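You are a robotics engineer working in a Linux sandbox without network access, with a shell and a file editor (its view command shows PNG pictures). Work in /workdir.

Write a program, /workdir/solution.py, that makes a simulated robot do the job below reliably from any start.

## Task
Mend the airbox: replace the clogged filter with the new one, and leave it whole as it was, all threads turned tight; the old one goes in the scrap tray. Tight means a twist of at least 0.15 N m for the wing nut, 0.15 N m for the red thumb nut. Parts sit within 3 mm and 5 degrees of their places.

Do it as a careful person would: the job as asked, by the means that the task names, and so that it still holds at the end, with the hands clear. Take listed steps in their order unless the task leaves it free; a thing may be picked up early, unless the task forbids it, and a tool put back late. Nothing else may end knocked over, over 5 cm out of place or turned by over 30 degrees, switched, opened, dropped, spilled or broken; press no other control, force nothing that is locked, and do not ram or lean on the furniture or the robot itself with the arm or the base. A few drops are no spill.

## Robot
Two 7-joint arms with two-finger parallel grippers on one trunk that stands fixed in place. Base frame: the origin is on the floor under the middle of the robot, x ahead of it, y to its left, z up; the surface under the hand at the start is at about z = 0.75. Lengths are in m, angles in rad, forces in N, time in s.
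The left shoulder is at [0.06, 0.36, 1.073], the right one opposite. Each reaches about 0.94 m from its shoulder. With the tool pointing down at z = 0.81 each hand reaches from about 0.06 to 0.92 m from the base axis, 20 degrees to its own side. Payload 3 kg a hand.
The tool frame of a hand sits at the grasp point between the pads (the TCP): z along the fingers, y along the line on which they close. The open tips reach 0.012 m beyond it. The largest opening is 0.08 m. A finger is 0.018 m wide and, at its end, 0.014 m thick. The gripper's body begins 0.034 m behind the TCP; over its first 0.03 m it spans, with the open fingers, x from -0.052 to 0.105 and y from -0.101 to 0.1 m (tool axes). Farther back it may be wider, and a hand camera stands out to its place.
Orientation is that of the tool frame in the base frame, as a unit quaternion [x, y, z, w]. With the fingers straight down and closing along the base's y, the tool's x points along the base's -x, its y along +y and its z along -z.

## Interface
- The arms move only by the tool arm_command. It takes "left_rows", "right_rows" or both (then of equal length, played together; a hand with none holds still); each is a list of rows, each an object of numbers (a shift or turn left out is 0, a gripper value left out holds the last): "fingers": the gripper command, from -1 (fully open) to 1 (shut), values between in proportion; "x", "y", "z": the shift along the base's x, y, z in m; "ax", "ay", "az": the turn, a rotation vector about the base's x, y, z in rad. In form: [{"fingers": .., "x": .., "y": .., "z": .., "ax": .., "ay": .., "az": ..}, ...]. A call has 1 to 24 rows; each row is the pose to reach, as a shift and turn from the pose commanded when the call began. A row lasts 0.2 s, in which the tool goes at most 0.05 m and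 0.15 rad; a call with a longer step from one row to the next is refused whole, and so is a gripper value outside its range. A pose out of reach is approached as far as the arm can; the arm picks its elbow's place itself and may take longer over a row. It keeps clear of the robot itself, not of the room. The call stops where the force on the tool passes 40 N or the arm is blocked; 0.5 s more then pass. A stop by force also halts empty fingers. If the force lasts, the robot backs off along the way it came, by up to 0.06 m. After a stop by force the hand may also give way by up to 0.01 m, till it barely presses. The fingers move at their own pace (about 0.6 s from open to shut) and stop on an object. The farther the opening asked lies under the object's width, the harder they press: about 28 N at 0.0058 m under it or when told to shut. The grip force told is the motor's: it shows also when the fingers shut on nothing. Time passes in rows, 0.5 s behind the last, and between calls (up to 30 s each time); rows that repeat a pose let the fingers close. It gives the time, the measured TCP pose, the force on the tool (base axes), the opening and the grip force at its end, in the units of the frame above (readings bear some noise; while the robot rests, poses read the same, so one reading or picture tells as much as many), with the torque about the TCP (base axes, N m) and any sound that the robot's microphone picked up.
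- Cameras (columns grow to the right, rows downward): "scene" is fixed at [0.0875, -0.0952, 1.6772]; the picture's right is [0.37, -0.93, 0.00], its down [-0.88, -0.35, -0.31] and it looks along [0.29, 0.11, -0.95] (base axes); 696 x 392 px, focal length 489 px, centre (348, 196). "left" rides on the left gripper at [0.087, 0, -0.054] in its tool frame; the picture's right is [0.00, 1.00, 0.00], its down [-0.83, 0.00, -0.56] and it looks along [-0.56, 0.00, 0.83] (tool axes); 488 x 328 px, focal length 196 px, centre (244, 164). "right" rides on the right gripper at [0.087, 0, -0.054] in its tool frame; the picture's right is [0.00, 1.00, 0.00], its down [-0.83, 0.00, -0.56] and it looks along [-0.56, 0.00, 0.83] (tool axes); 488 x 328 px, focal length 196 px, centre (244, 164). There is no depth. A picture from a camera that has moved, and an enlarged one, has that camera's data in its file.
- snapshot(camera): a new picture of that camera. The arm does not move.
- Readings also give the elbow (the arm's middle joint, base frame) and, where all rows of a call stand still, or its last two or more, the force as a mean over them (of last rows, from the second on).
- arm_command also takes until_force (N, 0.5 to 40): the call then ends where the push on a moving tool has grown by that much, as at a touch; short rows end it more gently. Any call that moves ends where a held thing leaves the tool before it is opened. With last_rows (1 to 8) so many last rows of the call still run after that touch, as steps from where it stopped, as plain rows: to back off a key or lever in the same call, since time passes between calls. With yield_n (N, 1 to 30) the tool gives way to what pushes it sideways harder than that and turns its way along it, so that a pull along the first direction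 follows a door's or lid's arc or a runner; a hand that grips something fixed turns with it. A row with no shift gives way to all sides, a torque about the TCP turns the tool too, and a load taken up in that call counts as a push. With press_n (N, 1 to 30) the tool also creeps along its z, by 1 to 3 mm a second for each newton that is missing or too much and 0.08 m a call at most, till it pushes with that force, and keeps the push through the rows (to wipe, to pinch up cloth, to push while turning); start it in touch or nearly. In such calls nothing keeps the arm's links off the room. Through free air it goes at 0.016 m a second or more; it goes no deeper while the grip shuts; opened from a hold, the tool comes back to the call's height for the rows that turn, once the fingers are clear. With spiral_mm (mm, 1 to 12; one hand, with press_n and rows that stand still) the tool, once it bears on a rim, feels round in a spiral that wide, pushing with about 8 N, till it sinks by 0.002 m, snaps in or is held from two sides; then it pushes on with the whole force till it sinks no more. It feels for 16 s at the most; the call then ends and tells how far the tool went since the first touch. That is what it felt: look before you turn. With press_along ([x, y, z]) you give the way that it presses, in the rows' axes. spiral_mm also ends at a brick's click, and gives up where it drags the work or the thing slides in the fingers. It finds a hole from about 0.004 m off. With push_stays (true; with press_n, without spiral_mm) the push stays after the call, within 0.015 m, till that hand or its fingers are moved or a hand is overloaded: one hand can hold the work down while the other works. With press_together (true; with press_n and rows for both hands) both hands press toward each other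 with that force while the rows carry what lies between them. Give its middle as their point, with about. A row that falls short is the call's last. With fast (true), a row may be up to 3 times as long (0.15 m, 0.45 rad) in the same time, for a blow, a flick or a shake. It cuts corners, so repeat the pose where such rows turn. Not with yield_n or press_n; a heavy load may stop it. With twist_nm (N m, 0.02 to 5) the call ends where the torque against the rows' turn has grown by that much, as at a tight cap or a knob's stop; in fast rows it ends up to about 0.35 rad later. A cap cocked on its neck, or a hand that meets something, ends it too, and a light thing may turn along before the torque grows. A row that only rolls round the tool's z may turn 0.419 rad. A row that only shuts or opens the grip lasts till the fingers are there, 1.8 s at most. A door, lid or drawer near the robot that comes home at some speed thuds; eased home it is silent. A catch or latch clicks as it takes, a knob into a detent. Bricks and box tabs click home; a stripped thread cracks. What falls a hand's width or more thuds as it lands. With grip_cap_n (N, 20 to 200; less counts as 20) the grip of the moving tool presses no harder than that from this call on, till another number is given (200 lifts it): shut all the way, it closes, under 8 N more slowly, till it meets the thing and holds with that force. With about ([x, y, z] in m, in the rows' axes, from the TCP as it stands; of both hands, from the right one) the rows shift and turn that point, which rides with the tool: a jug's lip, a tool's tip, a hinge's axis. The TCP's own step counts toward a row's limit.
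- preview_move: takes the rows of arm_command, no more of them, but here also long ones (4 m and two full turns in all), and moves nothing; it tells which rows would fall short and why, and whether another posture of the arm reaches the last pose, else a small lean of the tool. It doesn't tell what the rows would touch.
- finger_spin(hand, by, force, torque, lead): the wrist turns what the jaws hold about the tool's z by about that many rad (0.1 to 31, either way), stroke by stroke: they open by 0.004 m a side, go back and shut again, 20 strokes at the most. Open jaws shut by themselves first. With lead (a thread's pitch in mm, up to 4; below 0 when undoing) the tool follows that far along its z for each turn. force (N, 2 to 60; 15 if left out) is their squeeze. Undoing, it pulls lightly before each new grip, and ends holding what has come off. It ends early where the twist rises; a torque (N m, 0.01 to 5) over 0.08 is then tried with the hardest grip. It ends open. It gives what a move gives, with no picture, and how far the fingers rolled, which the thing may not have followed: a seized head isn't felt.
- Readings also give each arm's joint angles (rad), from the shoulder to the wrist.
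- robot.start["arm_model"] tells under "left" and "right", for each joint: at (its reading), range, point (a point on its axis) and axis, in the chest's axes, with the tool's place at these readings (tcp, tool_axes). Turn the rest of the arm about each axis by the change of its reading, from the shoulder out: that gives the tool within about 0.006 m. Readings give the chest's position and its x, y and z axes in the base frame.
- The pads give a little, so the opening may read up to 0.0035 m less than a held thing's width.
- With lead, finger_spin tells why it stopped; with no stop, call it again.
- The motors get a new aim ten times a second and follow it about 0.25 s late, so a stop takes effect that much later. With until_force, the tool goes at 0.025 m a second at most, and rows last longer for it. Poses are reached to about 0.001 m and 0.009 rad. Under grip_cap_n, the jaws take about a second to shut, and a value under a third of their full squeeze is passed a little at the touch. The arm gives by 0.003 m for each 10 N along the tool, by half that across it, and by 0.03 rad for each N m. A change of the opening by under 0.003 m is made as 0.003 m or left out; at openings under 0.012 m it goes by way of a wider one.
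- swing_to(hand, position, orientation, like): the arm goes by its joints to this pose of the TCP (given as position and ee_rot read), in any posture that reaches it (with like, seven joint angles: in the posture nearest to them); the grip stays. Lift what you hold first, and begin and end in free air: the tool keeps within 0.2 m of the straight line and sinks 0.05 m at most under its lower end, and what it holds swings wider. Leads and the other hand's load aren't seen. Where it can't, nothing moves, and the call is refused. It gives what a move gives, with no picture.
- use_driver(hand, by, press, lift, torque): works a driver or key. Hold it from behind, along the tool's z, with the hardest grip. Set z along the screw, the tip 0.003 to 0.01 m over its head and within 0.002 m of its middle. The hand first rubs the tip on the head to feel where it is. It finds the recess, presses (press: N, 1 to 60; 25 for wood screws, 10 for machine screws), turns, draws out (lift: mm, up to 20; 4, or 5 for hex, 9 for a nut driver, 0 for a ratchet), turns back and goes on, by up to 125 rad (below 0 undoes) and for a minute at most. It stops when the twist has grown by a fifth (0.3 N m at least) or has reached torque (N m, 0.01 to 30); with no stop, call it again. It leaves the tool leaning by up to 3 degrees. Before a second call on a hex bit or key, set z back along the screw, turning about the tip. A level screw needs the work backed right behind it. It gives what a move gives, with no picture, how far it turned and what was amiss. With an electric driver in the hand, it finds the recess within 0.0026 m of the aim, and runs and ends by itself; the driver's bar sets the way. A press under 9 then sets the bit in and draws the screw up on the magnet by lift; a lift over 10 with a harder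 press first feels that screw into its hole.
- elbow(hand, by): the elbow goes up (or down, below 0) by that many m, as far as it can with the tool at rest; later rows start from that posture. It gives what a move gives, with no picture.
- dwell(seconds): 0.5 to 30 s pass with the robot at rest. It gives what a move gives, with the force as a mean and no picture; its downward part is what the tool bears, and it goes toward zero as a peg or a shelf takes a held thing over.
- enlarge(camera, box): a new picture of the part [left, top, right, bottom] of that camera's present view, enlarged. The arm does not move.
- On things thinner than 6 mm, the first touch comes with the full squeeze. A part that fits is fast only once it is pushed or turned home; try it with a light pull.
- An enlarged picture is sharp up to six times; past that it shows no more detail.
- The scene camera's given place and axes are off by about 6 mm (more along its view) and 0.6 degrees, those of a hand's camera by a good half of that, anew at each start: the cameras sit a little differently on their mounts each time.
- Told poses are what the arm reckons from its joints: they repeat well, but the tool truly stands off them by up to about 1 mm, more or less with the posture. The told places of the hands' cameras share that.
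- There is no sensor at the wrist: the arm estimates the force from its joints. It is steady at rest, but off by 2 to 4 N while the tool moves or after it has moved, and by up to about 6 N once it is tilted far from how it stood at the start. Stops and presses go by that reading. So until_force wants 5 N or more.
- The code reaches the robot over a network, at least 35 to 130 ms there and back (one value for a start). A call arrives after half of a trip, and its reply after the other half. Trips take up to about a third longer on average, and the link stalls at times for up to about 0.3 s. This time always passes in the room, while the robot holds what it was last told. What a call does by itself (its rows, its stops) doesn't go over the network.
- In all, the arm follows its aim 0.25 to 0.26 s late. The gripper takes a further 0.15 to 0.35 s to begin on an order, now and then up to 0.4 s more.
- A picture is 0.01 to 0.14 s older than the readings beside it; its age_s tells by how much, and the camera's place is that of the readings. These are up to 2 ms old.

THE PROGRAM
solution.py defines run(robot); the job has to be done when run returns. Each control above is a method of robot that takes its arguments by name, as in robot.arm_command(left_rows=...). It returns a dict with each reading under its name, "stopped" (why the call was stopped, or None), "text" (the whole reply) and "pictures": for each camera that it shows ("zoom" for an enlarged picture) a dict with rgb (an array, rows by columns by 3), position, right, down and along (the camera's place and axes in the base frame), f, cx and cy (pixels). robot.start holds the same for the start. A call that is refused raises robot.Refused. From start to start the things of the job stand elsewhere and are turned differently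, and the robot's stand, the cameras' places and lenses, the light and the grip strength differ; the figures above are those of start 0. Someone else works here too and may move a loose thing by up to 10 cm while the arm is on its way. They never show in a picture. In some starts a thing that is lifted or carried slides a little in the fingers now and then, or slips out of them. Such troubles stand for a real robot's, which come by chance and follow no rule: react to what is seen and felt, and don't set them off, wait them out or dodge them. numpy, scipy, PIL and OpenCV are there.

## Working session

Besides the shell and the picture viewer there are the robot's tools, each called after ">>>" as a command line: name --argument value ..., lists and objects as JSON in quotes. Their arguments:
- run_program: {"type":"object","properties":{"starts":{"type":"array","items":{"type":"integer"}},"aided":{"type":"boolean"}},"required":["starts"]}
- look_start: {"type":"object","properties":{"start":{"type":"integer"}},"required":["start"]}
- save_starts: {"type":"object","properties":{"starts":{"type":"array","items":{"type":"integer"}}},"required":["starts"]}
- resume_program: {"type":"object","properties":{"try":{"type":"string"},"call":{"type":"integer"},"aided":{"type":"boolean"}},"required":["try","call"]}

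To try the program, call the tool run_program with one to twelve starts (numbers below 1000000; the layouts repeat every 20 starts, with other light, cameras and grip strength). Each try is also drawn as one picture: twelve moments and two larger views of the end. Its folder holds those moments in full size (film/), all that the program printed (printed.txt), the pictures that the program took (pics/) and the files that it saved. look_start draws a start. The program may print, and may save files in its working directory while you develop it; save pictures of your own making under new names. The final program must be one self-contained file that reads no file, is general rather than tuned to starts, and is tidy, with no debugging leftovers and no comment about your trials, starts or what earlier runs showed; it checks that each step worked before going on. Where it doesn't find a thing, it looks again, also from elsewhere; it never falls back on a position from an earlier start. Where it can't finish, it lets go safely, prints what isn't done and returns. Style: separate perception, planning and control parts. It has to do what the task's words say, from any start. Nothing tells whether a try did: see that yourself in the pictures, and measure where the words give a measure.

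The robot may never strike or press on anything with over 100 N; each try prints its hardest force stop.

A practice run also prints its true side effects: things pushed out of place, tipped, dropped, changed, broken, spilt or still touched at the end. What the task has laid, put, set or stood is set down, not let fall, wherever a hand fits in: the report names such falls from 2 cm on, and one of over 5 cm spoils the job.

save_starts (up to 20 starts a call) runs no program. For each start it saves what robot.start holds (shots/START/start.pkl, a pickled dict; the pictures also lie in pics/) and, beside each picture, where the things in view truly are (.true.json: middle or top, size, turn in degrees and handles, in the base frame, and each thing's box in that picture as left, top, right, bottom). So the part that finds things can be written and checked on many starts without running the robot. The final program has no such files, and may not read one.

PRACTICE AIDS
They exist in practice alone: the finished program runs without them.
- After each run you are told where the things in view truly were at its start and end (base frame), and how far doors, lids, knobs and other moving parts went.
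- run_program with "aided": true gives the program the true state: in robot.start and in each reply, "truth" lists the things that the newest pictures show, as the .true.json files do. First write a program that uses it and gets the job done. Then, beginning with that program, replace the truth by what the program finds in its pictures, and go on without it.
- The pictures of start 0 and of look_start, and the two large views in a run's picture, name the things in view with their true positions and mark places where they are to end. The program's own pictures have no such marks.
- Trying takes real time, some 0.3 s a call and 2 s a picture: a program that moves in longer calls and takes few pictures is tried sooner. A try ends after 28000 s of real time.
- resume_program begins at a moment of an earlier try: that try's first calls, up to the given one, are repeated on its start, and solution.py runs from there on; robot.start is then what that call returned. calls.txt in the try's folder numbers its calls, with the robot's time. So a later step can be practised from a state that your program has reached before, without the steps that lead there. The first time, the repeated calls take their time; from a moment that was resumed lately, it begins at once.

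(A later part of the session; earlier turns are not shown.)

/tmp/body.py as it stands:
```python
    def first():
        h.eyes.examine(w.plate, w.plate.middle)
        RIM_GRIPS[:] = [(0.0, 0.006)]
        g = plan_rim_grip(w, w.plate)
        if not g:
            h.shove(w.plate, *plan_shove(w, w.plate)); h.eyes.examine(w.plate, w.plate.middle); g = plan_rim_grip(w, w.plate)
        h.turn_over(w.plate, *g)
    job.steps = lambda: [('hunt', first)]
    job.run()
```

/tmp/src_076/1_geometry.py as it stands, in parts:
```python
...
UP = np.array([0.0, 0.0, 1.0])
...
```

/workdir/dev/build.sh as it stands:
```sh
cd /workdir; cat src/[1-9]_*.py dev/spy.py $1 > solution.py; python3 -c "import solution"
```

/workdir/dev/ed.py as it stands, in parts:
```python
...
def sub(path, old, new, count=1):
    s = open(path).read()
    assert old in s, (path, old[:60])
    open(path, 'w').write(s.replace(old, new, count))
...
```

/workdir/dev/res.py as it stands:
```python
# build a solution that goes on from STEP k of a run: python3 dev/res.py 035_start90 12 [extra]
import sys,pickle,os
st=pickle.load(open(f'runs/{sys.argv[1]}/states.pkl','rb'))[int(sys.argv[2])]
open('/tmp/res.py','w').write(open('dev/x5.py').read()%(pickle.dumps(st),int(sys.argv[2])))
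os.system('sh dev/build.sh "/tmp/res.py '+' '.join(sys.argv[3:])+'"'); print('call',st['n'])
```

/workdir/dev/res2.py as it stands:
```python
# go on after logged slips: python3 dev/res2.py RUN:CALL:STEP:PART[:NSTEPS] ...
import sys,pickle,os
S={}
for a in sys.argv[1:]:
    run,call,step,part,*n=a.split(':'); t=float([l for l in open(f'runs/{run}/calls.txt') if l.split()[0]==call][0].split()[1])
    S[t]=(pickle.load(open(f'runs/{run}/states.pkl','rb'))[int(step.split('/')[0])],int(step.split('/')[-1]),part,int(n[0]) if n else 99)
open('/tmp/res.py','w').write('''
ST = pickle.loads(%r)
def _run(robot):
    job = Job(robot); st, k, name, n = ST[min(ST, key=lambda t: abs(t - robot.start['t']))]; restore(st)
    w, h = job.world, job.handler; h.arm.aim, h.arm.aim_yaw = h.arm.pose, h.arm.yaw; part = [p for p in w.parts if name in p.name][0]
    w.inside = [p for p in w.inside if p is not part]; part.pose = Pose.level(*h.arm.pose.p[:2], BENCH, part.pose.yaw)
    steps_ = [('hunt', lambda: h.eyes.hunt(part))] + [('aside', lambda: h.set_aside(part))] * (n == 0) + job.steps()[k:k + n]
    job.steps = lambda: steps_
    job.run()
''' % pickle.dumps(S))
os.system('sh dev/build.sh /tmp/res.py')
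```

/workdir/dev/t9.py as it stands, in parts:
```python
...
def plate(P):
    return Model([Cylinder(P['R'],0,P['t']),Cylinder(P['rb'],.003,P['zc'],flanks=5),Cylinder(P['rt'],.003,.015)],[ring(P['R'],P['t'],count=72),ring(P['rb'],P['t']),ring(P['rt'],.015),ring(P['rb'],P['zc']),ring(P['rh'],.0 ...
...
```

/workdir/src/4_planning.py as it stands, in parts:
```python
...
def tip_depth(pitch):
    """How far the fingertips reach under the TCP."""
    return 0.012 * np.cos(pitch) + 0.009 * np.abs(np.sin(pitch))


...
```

```bash
cd /workdir && ls && cat dev/h182.py && python3 dev/final.py && wc -l solution.py src/*.py && diff <(cat /tmp/src_076/*.py) <(cat src/*.py) | wc -l
```

```text
__pycache__
dev
pics
runs
shots
solution.py
src
start0
# python3 dev/h182.py [body.py]: resume 069_start182 at call 371 (inverted plate); state from truth
import pickle,os,sys
body=open(sys.argv[1]).read() if len(sys.argv)>1 else '''
    steps_ = [('hunt', lambda: h.eyes.hunt(w.plate))] + job.steps()[8:9]
    job.steps = lambda: steps_
    job.run()
'''
open('/tmp/res.py','w').write('''
O = pickle.loads(%r)
def _run(robot):
    job = Job(robot); w, h = job.world, job.handler; arm = h.arm; un = lambda p: Pose(*p)
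    arm.aim, arm.aim_yaw = arm.pose, arm.yaw; start = arm.place
    job.camera.error, w.corner, w.leaflet.pose, w.tray.pose, w.housing.pose = (un(O[k]) for k in ('error', 'corner', 'leaflet', 'tray', 'housing'))
    arm.move((0.42, -0.2, 1.1, 0, 0.3)); SPY.snapshot(camera='right'); T = list(SPY.truth)
    SPY.log([(t['name'], t.get('centre'), t.get('yaw'), t.get('tilt')) for t in T])
    def at(key, k=0): return [t for t in T if key in t['name'] and 'centre' in t][k]
    def lv(t, z=BENCH): return Pose.level(*t['centre'][:2], z, np.radians(t['yaw'] + 90))
    hp = lv(at('filter housing')) * Pose((-0.014, 0, 0)); w.housing.pose = hp
    w.cover.pose = lv(at('cover')); w.wing_nut.pose = lv(at('wing')); w.old_filter.pose = lv(at('clogged'), BENCH + 0.004)
    nuts = sorted([t for t in T if 'thumb' in t['name']], key=lambda t: t['centre'][1])
    for n, t in zip(w.thumb_nuts, nuts): n.pose = lv(t)
    w.put_inside(w.new_filter); w.plate.pose = lv(at('plate'))
    checkpoint(8)
''' % pickle.dumps(pickle.load(open('dev/o182.pkl','rb'))) + body)
os.system('sh dev/build.sh /tmp/res.py')
unused in no_handicap {'pose'}
unused in any_grips {'world'}
unused in flanks {'eye'}
never used: []
undefined: []
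2757 lines; longest 129
  2756 solution.py
    77 src/1_geometry.py
   246 src/2_models.py
   446 src/3_perception.py
   776 src/4_planning.py
   278 src/5_control.py
   969 src/6_job.py
  5548 total
169
```

```bash
cd /workdir && diff <(cat /tmp/src_076/*.py) <(cat src/*.py); awk 'length>128 {print FILENAME": "FNR": "$0}' src/*.py; python3 dev/h182.py
```

```text
786c786,787
< OVERTURNING = 1.28  # the pitch at which the hand stands the plate on its rim to turn it over
---
> RIM_GRIPS = [(LEANS[0], 0.012), (-0.3, 0.008), (0.0, 0.006), (0.0, -0.006)]  # pitches, and how far short of the diameter
> SWIVEL = (1.46, 1.92)  # how far an upside-down plate is turned before it is stood on its rim, and before it is let go
1256d1256
<     Only a hand that leans back can then swing it past the upright; any other fetches it into the open.
1261,1262c1261,1262
<     for pitch, short in ((LEANS[0], 0.012), (0.0, 0.008), (0.0, -0.008), (0.5, -0.012), (LEANS[1], -0.012)):
<         grips = np.array([(*plate.pose.p + 0.002 * UP, yaw, pitch) for yaw in yaws]) - short * ahead
---
>     for pitch, short in RIM_GRIPS:
>         grips = np.array([(*plate.pose.p + 0.003 * UP, yaw, pitch) for yaw in yaws]) - short * ahead
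1271a1272,1310
> def plan_shove(world, plate):
>     """How the shut fingertips bring the plate toward the open: pressed on its middle, or from behind if it stands on edge.
> 
>     Gives the hand's places at the start and at the end; or None.
>     """
>     obstacles, axis, on_edge = world.obstacles(but=plate), plate.pose.R[:, 2], stands_on_edge(plate)
>     headings = np.arctan2(axis[0], -axis[1]) + np.arange(0, 2 * np.pi, np.pi if on_edge else np.pi / 36)
>     ways = np.c_[np.cos(headings), np.sin(headings), 0 * headings]
>     shifts = ways[:, None] * np.arange(0, 0.21, 0.01)[:, None]
>     spots = np.r_[plate.middle[:2], BENCH + 0.002] + shifts
>     x, y, _ = np.moveaxis(world.corner.local(spots), -1, 0)
>     free, room = np.minimum(x, -y) >= min(0.04, x[0, 0], -y[0, 0]), np.minimum(x, -y) + 0.06
>     for thing, pose in obstacles:
>         gaps = thing.distance(plate.pose.apply(plate.model.hull) + shifts[:, :, None], pose).min(2)
>         free &= gaps > min(gaps[0, 0] - 0.001, 0.003)
>         room = np.minimum(room, thing.distance(spots, pose) + 0.04 * (thing.model.height < 0.04))
>     lengths = np.linalg.norm(shifts, axis=2)
>     costs = 0.1 * lengths - np.minimum(room, 0.13) + strain(spots.reshape(-1, 3)).reshape(lengths.shape)
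>     costs[~np.logical_and.accumulate(free, 1) | (lengths < 0.025)] = np.inf
>     attitudes = np.array(list(product(np.arange(-6, 13) * np.pi / 6, (0, -0.3, 0.3, LEANS[0], 0.6))))
>     top = max(plate.pose.p, plate.pose.apply(plate.model.height * UP), key=lambda point: point[2])
>     for k in [k for k in np.argsort(costs, None) if costs.flat[k] < np.inf][:400]:
>         way, shift = ways[k // costs.shape[1]], np.r_[shifts.reshape(-1, 3)[k], 0, 0]
>         tips = plate.pose.p + 0.01 * UP - (plate.model.radius + 0.02) * way + 0.003 * axis * np.sign(axis[2]) if on_edge else top
>         starts = np.c_[tips + tip_depth(attitudes[:, 1:]) * UP, attitudes]
>         ends = starts + shift + np.r_[0.01 * way * on_edge, 0, 0]
>         gaps = least_clearance(world, obstacles, hand_balls(0.0),
>                                [*np.linspace(starts, ends, 9), backed(starts, HOVER), backed(ends, HOVER)])
>         best = np.argmax(np.minimum(gaps, 0.012) - 0.01 * np.abs(attitudes[:, 1]) - 0.001 * np.abs(attitudes[:, 0])
>                          - 0.2 * cramp(world, starts) - (gaps < 0.001))
>         if gaps[best] > 0.001:
>             return starts[best], ends[best]
>     return None
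> 
> 
> def stands_on_edge(plate):
>     return STEEP < plate.pose.tilt < np.pi - STEEP
> 
> 
1298c1337
<         return [(OVERTURNING, OVERTURNING) if 0 < upright < OVERTURNING + part.topples else (0, 0)]
---
>         return [(wrap(upright - np.pi),) * 2]
1316c1355
<         wanted = [(0, LEANS[0], 0)]
---
>         wanted = [(0, share * LEANS[0], 1 - share) for share in (1, 0.55)]
1425a1465,1484
> def plan_overturning(world):
>     """The hand's places that stand the plate, held by its rim, on edge and swivel it on between the pads; or None."""
>     plate, hold, obstacles = world.held, world.hold, world.obstacles()
>     pitch = wrap(upright_pitch(hold) - np.pi) + SWIVEL[0]
>     if pitch > max(PITCHES) or not (spots := free_places(world, plate, plate.usual_hold(), obstacles, ())):
>         return None
>     costs, places = (np.array(column) for column in zip(*spots))
>     places[:, 2], places[:, 4] = BENCH, pitch
>     places[:, :3] -= hand_axes(places) @ hold.p
>     ahead = np.c_[np.cos(places[:, 3]), np.sin(places[:, 3]), np.zeros((len(places), 3))]
>     stages = [raised(places - plate.model.radius * (1 + np.cos(angle)) * ahead, plate.model.radius * np.sin(angle))
>               for angle in np.linspace(*SWIVEL, 6)]
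>     gaps = np.minimum(clearance(world, obstacles, hand_balls(FULL_OPENING, plate, hold), stages[0]),
>                       least_clearance(world, obstacles, hand_balls(FULL_OPENING), [stages[-1], raised(stages[-1], HOVER)]))
>     costs += 2 * cramp(world, stages[0]) - 5 * np.minimum(gaps, 0.02)
>     options = [(costs[k], *(stage[k] for stage in stages)) for k in np.argsort(costs) if gaps[k] > 0.004]
>     best = first_with_way(world, plate, hold, obstacles, options[::3])
>     return best and best[1:]
> 
> 
2155,2158c2214
<         """Take the plate that stands on its boss to a free spot; after a leaning grip it is left to sink onto its back.
< 
<         False if it was not gripped.
<         """
---
>         """Take the plate that stands on its boss, and turn it on its rim at a free spot until it sinks onto its back."""
2165c2221
<             return False
---
>             return
2167d2222
<         self.in_doubt = True
2169,2170c2224,2257
<         self.park()
<         return True
---
>         if not (way := plan_overturning(world)):
>             self.in_doubt = True
>             self.park()
>             return
>         pilot.travel(raised(way[0], 0.02))
>         note("over", plate, way[0].round(3).tolist(), way[-1].round(3).tolist(), peek=True)
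>         self.press_down(BENCH)
>         note("stood", plate, self.gap_over(BENCH), arm.opening, peek=True)
>         arm.grip(arm.opening - 0.003)  # a light grip lets it swivel
>         note("light", plate, arm.opening, arm.squeeze)
>         sink = arm.aim.p[2] - way[0][2] - 8 * GIVE
>         for place in way:
>             arm.move(raised(place, sink))
>         note("swivel", plate, arm.opening, peek=True)
>         world.held, plate.pose = None, Pose(np.r_[way[-1][:2], BENCH])
>         arm.grip(FULL_OPENING)
>         note("open", plate, peek=True)
>         arm.rise(HOVER, step=0.008)
>         note("laid", plate, peek=True)
> 
>     def shove(self, plate, start, end):
>         """Move the plate with the shut fingertips from the one place to the other."""
>         arm = self.arm
>         arm.grip(0.0)
>         self.pilot.travel(backed(start, HOVER))
>         note("shove", plate, start.round(3).tolist(), end.round(3).tolist(), peek=True)
>         if not arm.move(backed(start, -0.004 * (not stands_on_edge(plate))), step=0.003, until_force=7):
>             arm.twist_through([0.0], 7)
>         note("touch", plate, arm.push, peek=True)
>         before = arm.pose.p
>         arm.move(arm.place + end - start, step=0.005, until_force=15)
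>         note("shoved", plate, arm.push, peek=True)
>         plate.pose = plate.pose.moved((arm.pose.p - before) * (1, 1, 0))
>         arm.back_off(HOVER)
2211,2213c2298,2301
<         """While the hand cannot get at the part: lay it flat, move a neighbour aside, or have the helper fetch it."""
<         for room in (0.11, 0.15, 0.19, 0.22):
<             if can_get_at(self.world, part):
---
>         """While the hand cannot get at the part: right it, move a neighbour aside, shove it, or have the helper fetch it."""
>         world = self.world
>         for room in (0.11, 0.15, 0.19, 0.22, 0.22, 0.22):
>             if can_get_at(world, part):
2215,2216c2303
<             tilt = part.pose.tilt * (part is self.world.plate)
<             if STEEP < tilt < 2 and (pinch := plan_pinch(self.world, part)):
---
>             if part is world.plate and stands_on_edge(part) and (pinch := plan_pinch(world, part)):
2218,2222c2305,2307
<                 self.eyes.hunt(part)
<             elif tilt > 2 and (rim_grip := plan_rim_grip(self.world, part)):
<                 if not self.turn_over(part, *rim_grip):
<                     self.eyes.hunt(part)
<             elif self.world.over_box(part.middle):
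---
>             elif part is world.plate and part.pose.tilt > 3 and (rim_grip := plan_rim_grip(world, part)):
>                 self.turn_over(part, *rim_grip)
>             elif world.over_box(part.middle):
2224c2309
<             elif other := in_the_way(self.world, part):
---
>             elif other := in_the_way(world, part):
2226a2312,2314
>                 continue
>             elif part is world.plate and (shove := plan_shove(world, part)):
>                 self.shove(part, *shove)
2231c2319
<                 self.eyes.hunt(part)
---
>             self.eyes.hunt(part)
src/4_planning.py: 526:         tips = plate.pose.p + 0.01 * UP - (plate.model.radius + 0.02) * way + 0.003 * axis * np.sign(axis[2]) if on_edge else top
```

>>> resume_program --try "069_start182" --call 371 --aided true

```text
start 182: the program ran to its end; ended at 811 s after 114 calls; force stops 0; side effects: none; picture: runs/085_start182/film.png
truly, at the start (base frame, m): air filter housing middle [0.469, -0.102, 0.795], turned -83.0 degrees; new filter middle [0.507, -0.424, 0.779], turned -100.0 degrees; housing cover middle [0.455, -0.103, 0.836], turned -83.0 degrees; red thumb nut middle [0.446, -0.024, 0.833], turned -83.0 degrees; red thumb nut middle [0.464, -0.183, 0.833], turned -83.0 degrees; scrap tray top [0.423, 0.146, 0.754], turned -64.0 degrees; scrap tray middle [0.423, 0.146, 0.765], turned -64.0 degrees; airbox leaflet middle [0.746, -0.084, 0.883], turned -83.0 degrees
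truly, at the end (base frame, m): air filter housing middle [0.465, -0.101, 0.795], turned -81.0 degrees; new filter middle [0.452, -0.103, 0.783], turned -75.0 degrees; filter end plate middle [0.451, -0.102, 0.819], turned 166.0 degrees; housing cover middle [0.375, -0.484, 0.766], turned -75.0 degrees; wing nut middle [0.552, 0.146, 0.758], turned -90.0 degrees; red thumb nut middle [0.403, -0.303, 0.759], turned -128.0 degrees; red thumb nut middle [0.584, 0.072, 0.759], turned 139.0 degrees; clogged filter middle [0.422, 0.145, 0.783], turned -90.0 degrees; scrap tray top [0.423, 0.146, 0.754], turned -64.0 degrees
Looking for the end plate.
Looking for the end plate.
The airbox is mended.
cpu 105
```

```bash
cd /workdir && cat dev/ed.py && grep -n "over\|stood\|light\|swivel\|open\|laid" runs/085_start182/*.txt | cut -c1-220 | head -30; ls runs/085_start182
```

```text
import os; os.chdir('/workdir')
G,M,V,P,C,J=['src/'+f for f in ('1_geometry.py','2_models.py','3_perception.py','4_planning.py','5_control.py','6_job.py')]
def sub(path, old, new, count=1):
    s = open(path).read()
    assert old in s, (path, old[:60])
    open(path, 'w').write(s.replace(old, new, count))
def block(path, start, end, new):
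    s = open(path).read(); a = s.index(start); b = s.index(end, a + 1)
    open(path, 'w').write(s[:a] + new + s[b:])
runs/085_start182/log.txt:2:[('air filter housing', [0.465, -0.101, 0.795], -81.0, 0), ('new filter', [0.452, -0.103, 0.783], -75.0, 0), ('filter end plate', [0.588, -0.272, 0.757], 85.0, 180), ('housing cover', [0.375, 
runs/085_start182/log.txt:44:over c47 end plate [0.451, -0.349, 0.803, 0.0, 0.881] [0.469, -0.349, 0.8, 0.0, 0.881] T([0.442, -0.349, 0.81], 76.0, 97) H([0.465, -0.101], -81.0)
runs/085_start182/log.txt:47:stood c50 end plate -0.0007 0.0779 T([0.443, -0.349, 0.789], 76.0, 97) H([0.465, -0.101], -81.0)
runs/085_start182/log.txt:49:light c51 end plate 0.0783 20.2000
runs/085_start182/log.txt:56:swivel c58 end plate 0.0781 T([0.461, -0.348, 0.79], 126.0, 70) H([0.465, -0.101], -81.0)
runs/085_start182/log.txt:59:open c60 end plate T([0.495, -0.342, 0.757], 162.0, 0) H([0.465, -0.101], -81.0)
runs/085_start182/log.txt:61:laid c62 end plate T([0.495, -0.342, 0.757], 162.0, 0) H([0.465, -0.101], -81.0)
calls.txt
film
film.png
log.txt
pics
printed.txt
solution.py
states.pkl
views.pkl
```

View /workdir/runs/085_start182/film.png

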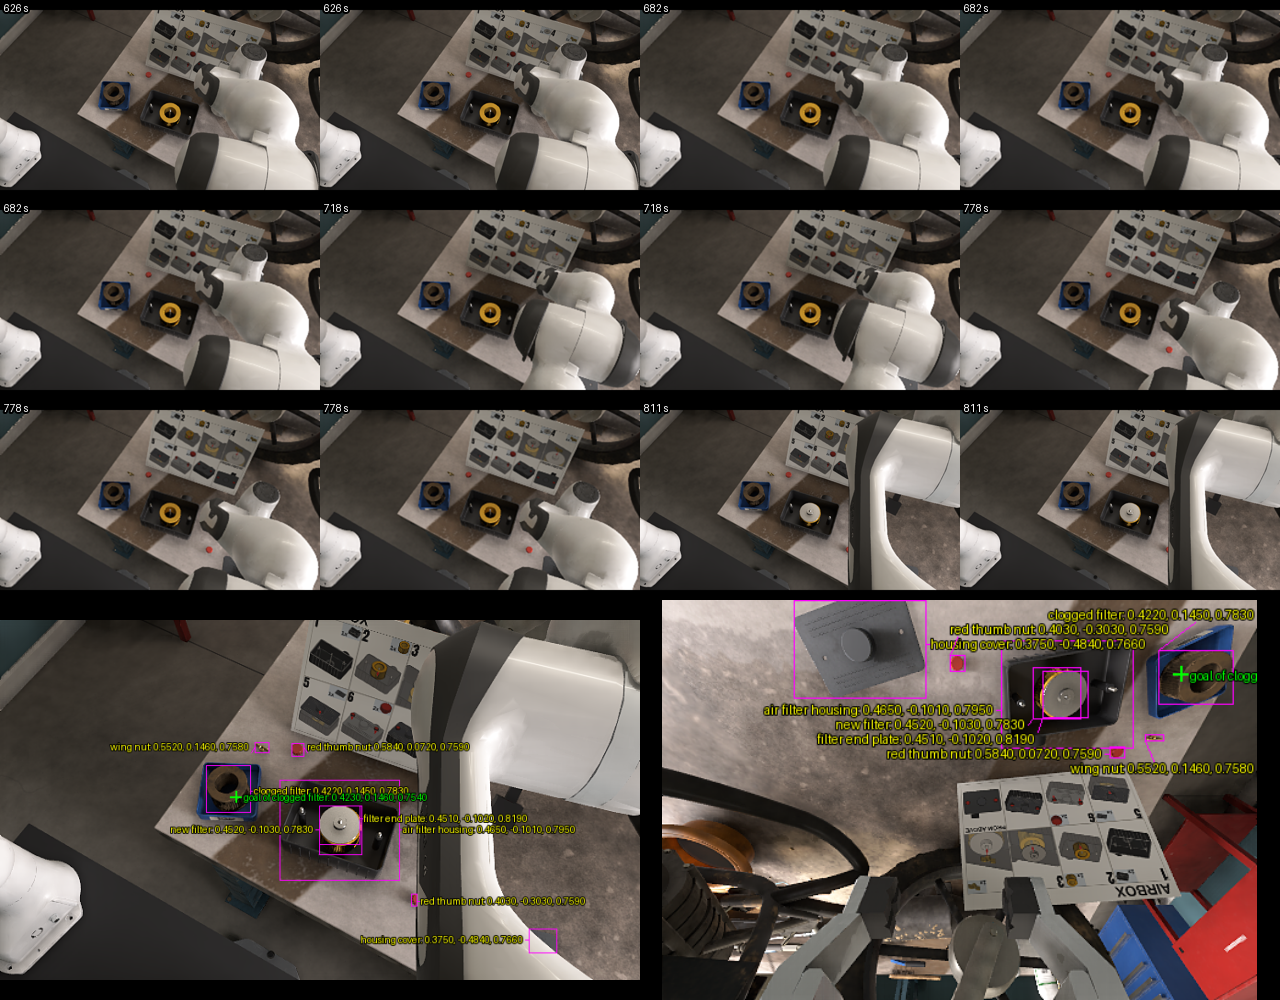

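```bash
cd /workdir && python3 - <<'E'
import sys; sys.path.insert(0,'dev')
from ed import *
sub(P,"""        tips = plate.pose.p + 0.01 * UP - (plate.model.radius + 0.02) * way + 0.003 * axis * np.sign(axis[2]) if on_edge else top
        starts = np.c_[tips + tip_depth(attitudes[:, 1:]) * UP, attitudes]
""","""        behind = plate.pose.p + 0.01 * UP - (plate.model.radius + 0.02) * way + 0.003 * axis * np.sign(axis[2])
        starts = np.c_[(behind if on_edge else top) + tip_depth(attitudes[:, 1:]) * UP, attitudes]
""")
E
python3 dev/final.py; python3 dev/res2.py 075_start123:277:9/5:plate:0 075_start125:281:9/5:plate:0 075_start126:408:12/8:plate:1
```

```text
unused in no_handicap {'pose'}
unused in any_grips {'world'}
unused in flanks {'eye'}
never used: []
undefined: []
2757 lines; longest 128
```

>>> resume_program --try "075_start125" --call 281 --aided true

```text
start 125: the program ran to its end; ended at 610 s after 28 calls; force stops 0; side effects: none; picture: runs/086_start125/film.png
truly, at the start (base frame, m): air filter housing middle [0.486, -0.03, 0.795], turned -93.0 degrees; new filter middle [0.572, -0.237, 0.779], turned -133.0 degrees; housing cover middle [0.472, -0.03, 0.836], turned -93.0 degrees; red thumb nut middle [0.476, 0.05, 0.833], turned -93.0 degrees; red thumb nut middle [0.468, -0.11, 0.833], turned -93.0 degrees; scrap tray top [0.502, 0.164, 0.754], turned -84.0 degrees; scrap tray middle [0.502, 0.164, 0.765], turned -84.0 degrees; airbox leaflet middle [0.701, 0.099, 0.883], turned -93.0 degrees
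truly, at the end (base frame, m): air filter housing middle [0.485, -0.029, 0.795], turned -91.0 degrees; new filter middle [0.572, -0.237, 0.779], turned -133.0 degrees; filter end plate middle [0.572, -0.106, 0.789], turned -95.0 degrees; housing cover middle [0.533, -0.376, 0.766], turned -29.0 degrees; wing nut middle [0.427, -0.256, 0.758], turned -90.0 degrees; red thumb nut middle [0.443, -0.45, 0.759], turned -159.0 degrees; red thumb nut middle [0.458, 0.269, 0.759], turned -129.0 degrees; clogged filter middle [0.471, -0.028, 0.783], turned -91.0 degrees; scrap tray top [0.502, 0.164, 0.754], turned -84.0 degrees
Looking for the end plate.
Stopped: the end plate lies where the hand cannot get at it.
Not done: aside.
cpu 52
```

```bash
cd /workdir && cut -c1-260 runs/086_start125/log.txt | head -50; cat dev/res2.py
```

```text
STEP c0 11
HUNT c0 end plate
  c1 t530 n2  p[0.6076, -0.1269, 0.9695] y0.77 F[-1.0, -2.6, -2.2] Mz-0.02 w0.044 g0.2 q0.3,0.2  
  c2 t532 n6  p[0.5673, -0.1265, 0.9695] y-0.00 F[-1.4, -1.6, -1.2] Mz-0.02 w0.044 g0.0 q0.2,0.2  
STALE c3 end plate [ 0.61 -0.13] -> [0.572, -0.106, 0.789] -95.0 66
  c4 t535 n12  p[0.6079, -0.167, 0.9699] y1.57 F[0.0, -1.0, -2.2] Mz-0.02 w0.044 g0.1 q0.2,0.3  
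  c6 t538 n12  p[0.6471, -0.127, 0.9699] y-3.14 F[-0.4, -1.7, -0.1] Mz-0.01 w0.044 g0.0 q0.4,0.5  
  c7 t539 n0 {'hand': 'right', 'by': 0.3} p[0.647, -0.1269, 0.9699] y-3.14 F[-0.3, -2.0, 0.0] Mz-0.04 w0.044 g0.1 q0.4,0.5  
clues c9 end plate at[0.5539, -0.1069, 0.7531] yaw0.1 err[-17.74  -1.24 -28.4 ] tyaw-5.0 tilt66 0.0699 0.1600 0.1656 T([0.572, -0.106, 0.789], -95.0, 66) H([0.485, -0.029], -91.0)
clues c10 end plate at[0.4803, -0.0339, 0.8135] yaw0.2 err[-91.45  72.23  32.04] tyaw-5.0 tilt66 0.0368 0.0900 0.2402 T([0.572, -0.106, 0.789], -95.0, 66) H([0.485, -0.029], -91.0)
clues c11 end plate at[0.5663, -0.102, 0.7866] yaw-40.3 err[-0.33 -0.17  0.79] tyaw-5.0 tilt66 1.1355 0.1200 0.5831 T([0.572, -0.106, 0.789], -95.0, 66) H([0.485, -0.029], -91.0)
  c12 t563 n12  p[0.5724, -0.1063, 0.9697] y1.57 F[-1.2, -0.9, -0.5] Mz-0.07 w0.044 g0.0 q0.2,0.3  
  c13 t564 n3  p[0.5721, -0.1059, 0.9094] y1.57 F[-0.7, -1.3, 0.8] Mz-0.02 w0.044 g0.0 q0.3,0.3  
  c16 t566 n3  p[0.5719, -0.1058, 0.9093] y2.62 F[-0.2, -1.8, -0.8] Mz0.0 w0.044 g0.1 q0.3,0.5  
  c19 t567 n4  p[0.6023, -0.159, 0.9102] y2.09 F[-0.3, 0.1, -1.1] Mz0.04 w0.044 g0.0 q0.3,0.4  
examined c21 end plate at[0.5665, -0.102, 0.7864] yaw-37.8 err[-0.02 -0.15  0.42] tyaw-5.0 tilt66 1.1498 [0.5717, -0.1062, 0.7898] 0.8250
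STEP c21 12
MAKE ROOM helper c21
  c22 t600 n12  p[0.6019, -0.1593, 1.2398] y2.09 F[-0.9, -1.1, -1.1] Mz-0.08 w0.044 g0.1 q0.1,0.4  
  c23 t603 n8  p[0.5268, -0.2292, 1.2388] y1.05 F[-0.6, -1.1, -0.1] Mz-0.05 w0.044 g0.0 q-0.2,0.3  
  c24 t605 n8  p[0.4501, -0.2999, 1.2391] y-0.00 F[-1.0, -0.7, -0.4] Mz0.0 w0.044 g0.1 q-0.5,0.3  
  c25 t606 n0 {'hand': 'right', 'by': 0.3} p[0.4503, -0.3004, 1.2393] y-0.00 F[-0.5, -1.0, 1.6] Mz0.01 w0.044 g0.1 q-0.5,0.0  
  c26 t608 n0  p[0.3203, 0.5805, 1.1498] y0.00 F[0.3, -0.1, 1.1] Mz-0.11 w0.044 g0.0 q-0.8,-0.4  
  c27 t609 n0  p[0.3189, 0.5808, 1.1499] y0.00 F[0.5, -0.8, 1.0] Mz-0.11 w0.044 g0.0 q-0.8,-0.4  
  c28 t610 n0 {'hand': 'left', 'by': 0.3} p[0.319, 0.5806, 1.1499] y0.00 F[-0.5, -0.3, 0.7] Mz-0.18 w0.044 g0.0 q-0.7,-0.3  
TROUBLE c28 Traceback (most recent call last):
  File "solution.py", line 2774, in run
    to_do[0][1]()
    ~~~~~~~~~~~^^
  File "solution.py", line 2892, in <lambda>
    steps_ = [('hunt', lambda: h.eyes.hunt(part))] + [('aside', lambda: h.set_aside(part))] * (n == 0) + job.steps()[k:k + n]
                                                                        ~~~~~~~~~~~^^^^^^
  File "solution.py", line 2504, in set_aside
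    self.carry(part, partial(self.park, avoid), partial(lies_aside, self.world, part, avoid))
    ~~~~~~~~~~^^^^^^^^^^^^^^^^^^^^^^^^^^^^^^^^^^^^^^^^^^^^^^^^^^^^^^^^^^^^^^^^^^^^^^^^^^^^^^^
  File "solution.py", line 2492, in carry
    self.pick(part)
    ~~~~~~~~~^^^^^^
  File "solution.py", line 2347, in pick
    grip = self.reach_for(part, failed)
  File "solution.py", line 2325, in reach_for
    self.make_room(part)
    ~~~~~~~~~~~~~~^^^^^^
  File "solution.py", line 2318, in make_room
    self.helper.fetch(part)
    ~~~~~~~~~~~~~~~~~^^^^^^
  File "solution.py", line 2279, in fetch
    if self.close_in(self.hover_over(part)) and self.grasp(part):
                     ~~~~~~~~~~~~~~~^^^^^^
  File "solution.py", line 2117, in hover_over
# go on after logged slips: python3 dev/res2.py RUN:CALL:STEP:PART[:NSTEPS] ...
import sys,pickle,os
S={}
for a in sys.argv[1:]:
    run,call,step,part,*n=a.split(':'); t=float([l for l in open(f'runs/{run}/calls.txt') if l.split()[0]==call][0].split()[1])
    S[t]=(pickle.load(open(f'runs/{run}/states.pkl','rb'))[int(step.split('/')[0])],int(step.split('/')[-1]),part,int(n[0]) if n else 99)
open('/tmp/res.py','w').write('''
ST = pickle.loads(%r)
def _run(robot):
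    job = Job(robot); st, k, name, n = ST[min(ST, key=lambda t: abs(t - robot.start['t']))]; restore(st)
    w, h = job.world, job.handler; h.arm.aim, h.arm.aim_yaw = h.arm.pose, h.arm.yaw; part = [p for p in w.parts if name in p.name][0]
    w.inside = [p for p in w.inside if p is not part]; part.pose = Pose.level(*h.arm.pose.p[:2], BENCH, part.pose.yaw)
    steps_ = [('hunt', lambda: h.eyes.hunt(part))] + [('aside', lambda: h.set_aside(part))] * (n == 0) + job.steps()[k:k + n]
    job.steps = lambda: steps_
    job.run()
''' % pickle.dumps(S))
os.system('sh dev/build.sh /tmp/res.py')
```

View /workdir/runs/086_start125/film.png

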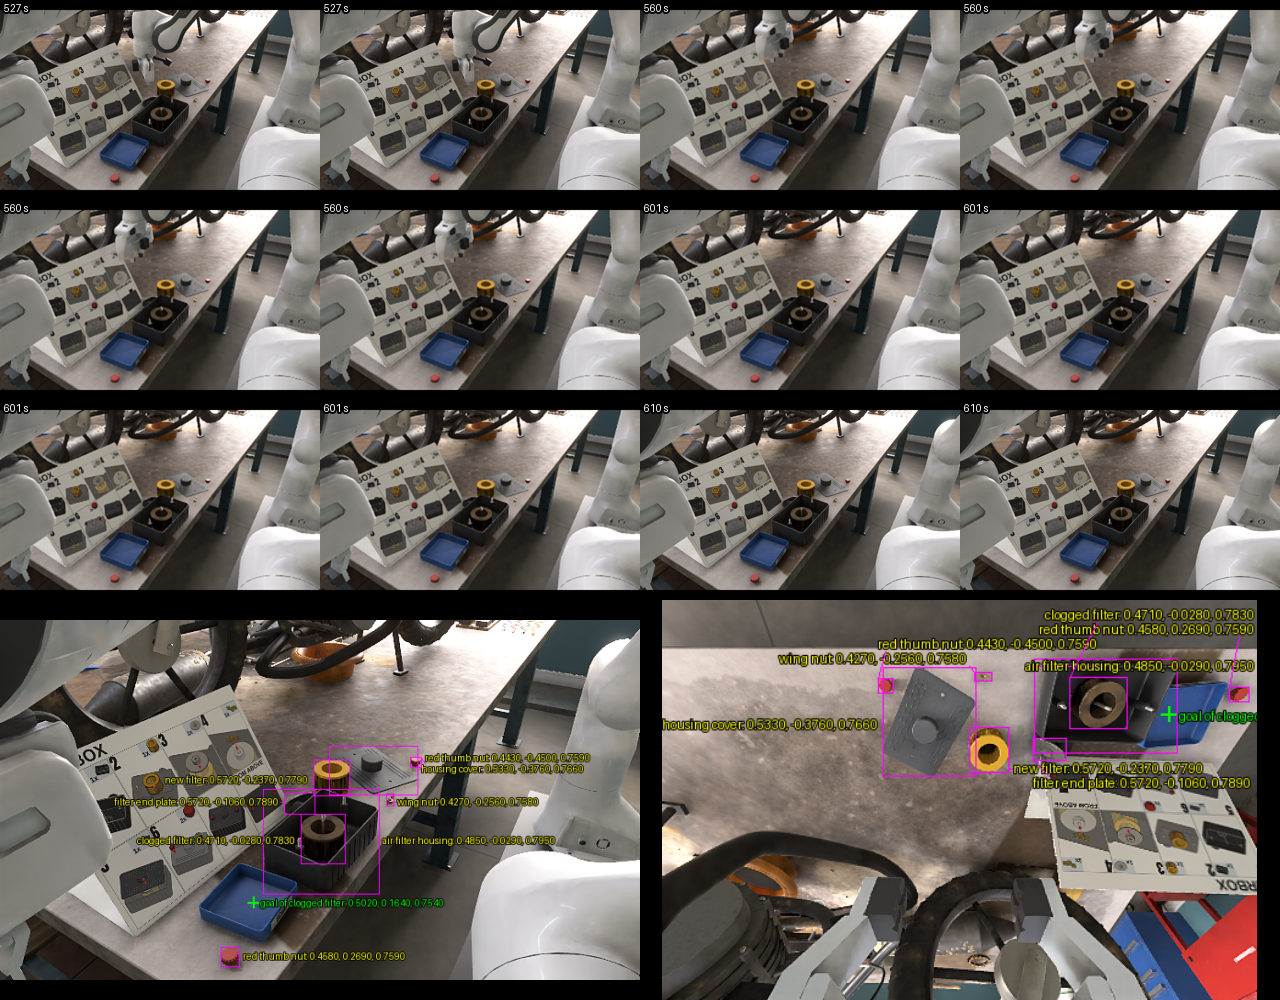

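```bash
cd /workdir && cat dev/st.py && sed -n 455,545p src/4_planning.py
```

```text
import sys,pickle,time,glob
exec(''.join(open(f).read() for f in sorted(glob.glob('/workdir/src/[1-9]_*.py'))))
np.set_printoptions(precision=3, suppress=True, linewidth=200)
def state(run,k=None):
    S=pickle.load(open(f'runs/{run}/states.pkl','rb')); st=S[max(S) if k is None else k]; w=World()
    T={t.name:t for t in w.parts+[w.housing,w.tray,w.leaflet]}; un=lambda p:p and Pose(*p)
    for n,p in st['things'].items(): T[n].pose=un(p)
    w.corner,w.inside=un(st['corner']),[T[n] for n in st['inside']]; return w
    if part.small:  # nothing else may come between the fingers
        gaps[clearance(world, obstacles, hand_balls(0.012), raised(places, 0.002)) < 0] = -1
    costs += (0.002 * np.abs(places[:, 3]) - np.minimum(gaps, 0.03) + 30 * np.maximum(0.006 - gaps, 0)
              + 2 * cramp(world, places))
    return [grip for grip in zip(costs, places, gaps) if grip[2] > 0.001]


def plan_grips(world, part, failed=(), without=None):
    """The hand's places for taking the part, with their clearances, best first; as if the thing named were not there."""
    if part in world.inside:
        bearing = np.arctan2(*(part.pose.p[:2] - SHOULDER)[::-1])
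        yaw = bearing + wrap(part.pose.yaw - bearing, np.pi) if part.flat_sided else world.housing.pose.yaw
        return [(grip_place(part, part.pose.apply(part.grip_z * UP), yaw, 0.0), 0.0)]
    obstacles = [(thing, pose) for thing, pose in world.obstacles(but=part) if thing is not without]
    grips = []
    for rank, kind in enumerate((square_grips, any_grips)):
        grips += [(cost + 3 * rank + 2 * sum(np.abs(place - other)[3:].max() < 0.15 for other in failed), place, gap)
                  for cost, place, gap in clear_grips(world, part, kind, obstacles)]
        if len(grips) > len(failed) + 1:
            break
    return [(place, gap) for _, place, gap in sorted(grips, key=lambda grip: grip[0])]


def can_get_at(world, part):
    """Has the hand a grip on the part, and a way to it?"""
    return part in world.inside or any(
        route(world, world.obstacles(), hand_balls(part.ready), free_air(world), backed(grip, HOVER))
        for grip, _ in plan_grips(world, part)[:GRIPS_TRIED])


def plan_rim_grip(world, plate):
    """How to take the plate that stands on its boss: by its rim, which only just goes between the jaws.

    Gives the place from which the hand slides in level, and the grip; or None.
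    """
    yaws = np.arange(-9, 19) * np.pi / 9
    ahead = np.c_[np.cos(yaws), np.sin(yaws), np.zeros((len(yaws), 3))]
    for pitch, short in RIM_GRIPS:
        grips = np.array([(*plate.pose.p + 0.003 * UP, yaw, pitch) for yaw in yaws]) - short * ahead
        starts = grips - np.copysign(0.024, short) * ahead
        gaps = least_clearance(world, world.obstacles(but=plate), hand_balls(FULL_OPENING),
                               [grips, starts, backed(starts, HOVER)])
        best = np.argmax(np.minimum(gaps, 0.012) - 0.002 * np.abs(yaws) - 0.2 * cramp(world, grips) - (gaps < 0.001))
        if gaps[best] > 0.001:
            return starts[best], grips[best]
    return None


def plan_shove(world, plate):
    """How the shut fingertips bring the plate toward the open: pressed on its middle, or from behind if it stands on edge.

    Gives the hand's places at the start and at the end; or None.
    """
    obstacles, axis, on_edge = world.obstacles(but=plate), plate.pose.R[:, 2], stands_on_edge(plate)
    headings = np.arctan2(axis[0], -axis[1]) + np.arange(0, 2 * np.pi, np.pi if on_edge else np.pi / 36)
    ways = np.c_[np.cos(headings), np.sin(headings), 0 * headings]
    shifts = ways[:, None] * np.arange(0, 0.21, 0.01)[:, None]
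    spots = np.r_[plate.middle[:2], BENCH + 0.002] + shifts
    x, y, _ = np.moveaxis(world.corner.local(spots), -1, 0)
    free, room = np.minimum(x, -y) >= min(0.04, x[0, 0], -y[0, 0]), np.minimum(x, -y) + 0.06
    for thing, pose in obstacles:
        gaps = thing.distance(plate.pose.apply(plate.model.hull) + shifts[:, :, None], pose).min(2)
        free &= gaps > min(gaps[0, 0] - 0.001, 0.003)
        room = np.minimum(room, thing.distance(spots, pose) + 0.04 * (thing.model.height < 0.04))
    lengths = np.linalg.norm(shifts, axis=2)
    costs = 0.1 * lengths - np.minimum(room, 0.13) + strain(spots.reshape(-1, 3)).reshape(lengths.shape)
    costs[~np.logical_and.accumulate(free, 1) | (lengths < 0.025)] = np.inf
    attitudes = np.array(list(product(np.arange(-6, 13) * np.pi / 6, (0, -0.3, 0.3, LEANS[0], 0.6))))
    top = max(plate.pose.p, plate.pose.apply(plate.model.height * UP), key=lambda point: point[2])
    for k in [k for k in np.argsort(costs, None) if costs.flat[k] < np.inf][:400]:
        way, shift = ways[k // costs.shape[1]], np.r_[shifts.reshape(-1, 3)[k], 0, 0]
        behind = plate.pose.p + 0.01 * UP - (plate.model.radius + 0.02) * way + 0.003 * axis * np.sign(axis[2])
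        starts = np.c_[(behind if on_edge else top) + tip_depth(attitudes[:, 1:]) * UP, attitudes]
        ends = starts + shift + np.r_[0.01 * way * on_edge, 0, 0]
        gaps = least_clearance(world, obstacles, hand_balls(0.0),
                               [*np.linspace(starts, ends, 9), backed(starts, HOVER), backed(ends, HOVER)])
        best = np.argmax(np.minimum(gaps, 0.012) - 0.01 * np.abs(attitudes[:, 1]) - 0.001 * np.abs(attitudes[:, 0])
                         - 0.2 * cramp(world, starts) - (gaps < 0.001))
        if gaps[best] > 0.001:
            return starts[best], ends[best]
    return None


def stands_on_edge(plate):
    return STEEP < plate.pose.tilt < np.pi - STEEP


def in_the_way(world, part):
    """The loose part whose removal would give the hand most room at this one, or None."""
    room = {other: max((gap for _, gap in plan_grips(world, part, without=other)), default=0) for other in world.parts
            if other is not part and other not in world.inside and can_get_at(world, other)}
```

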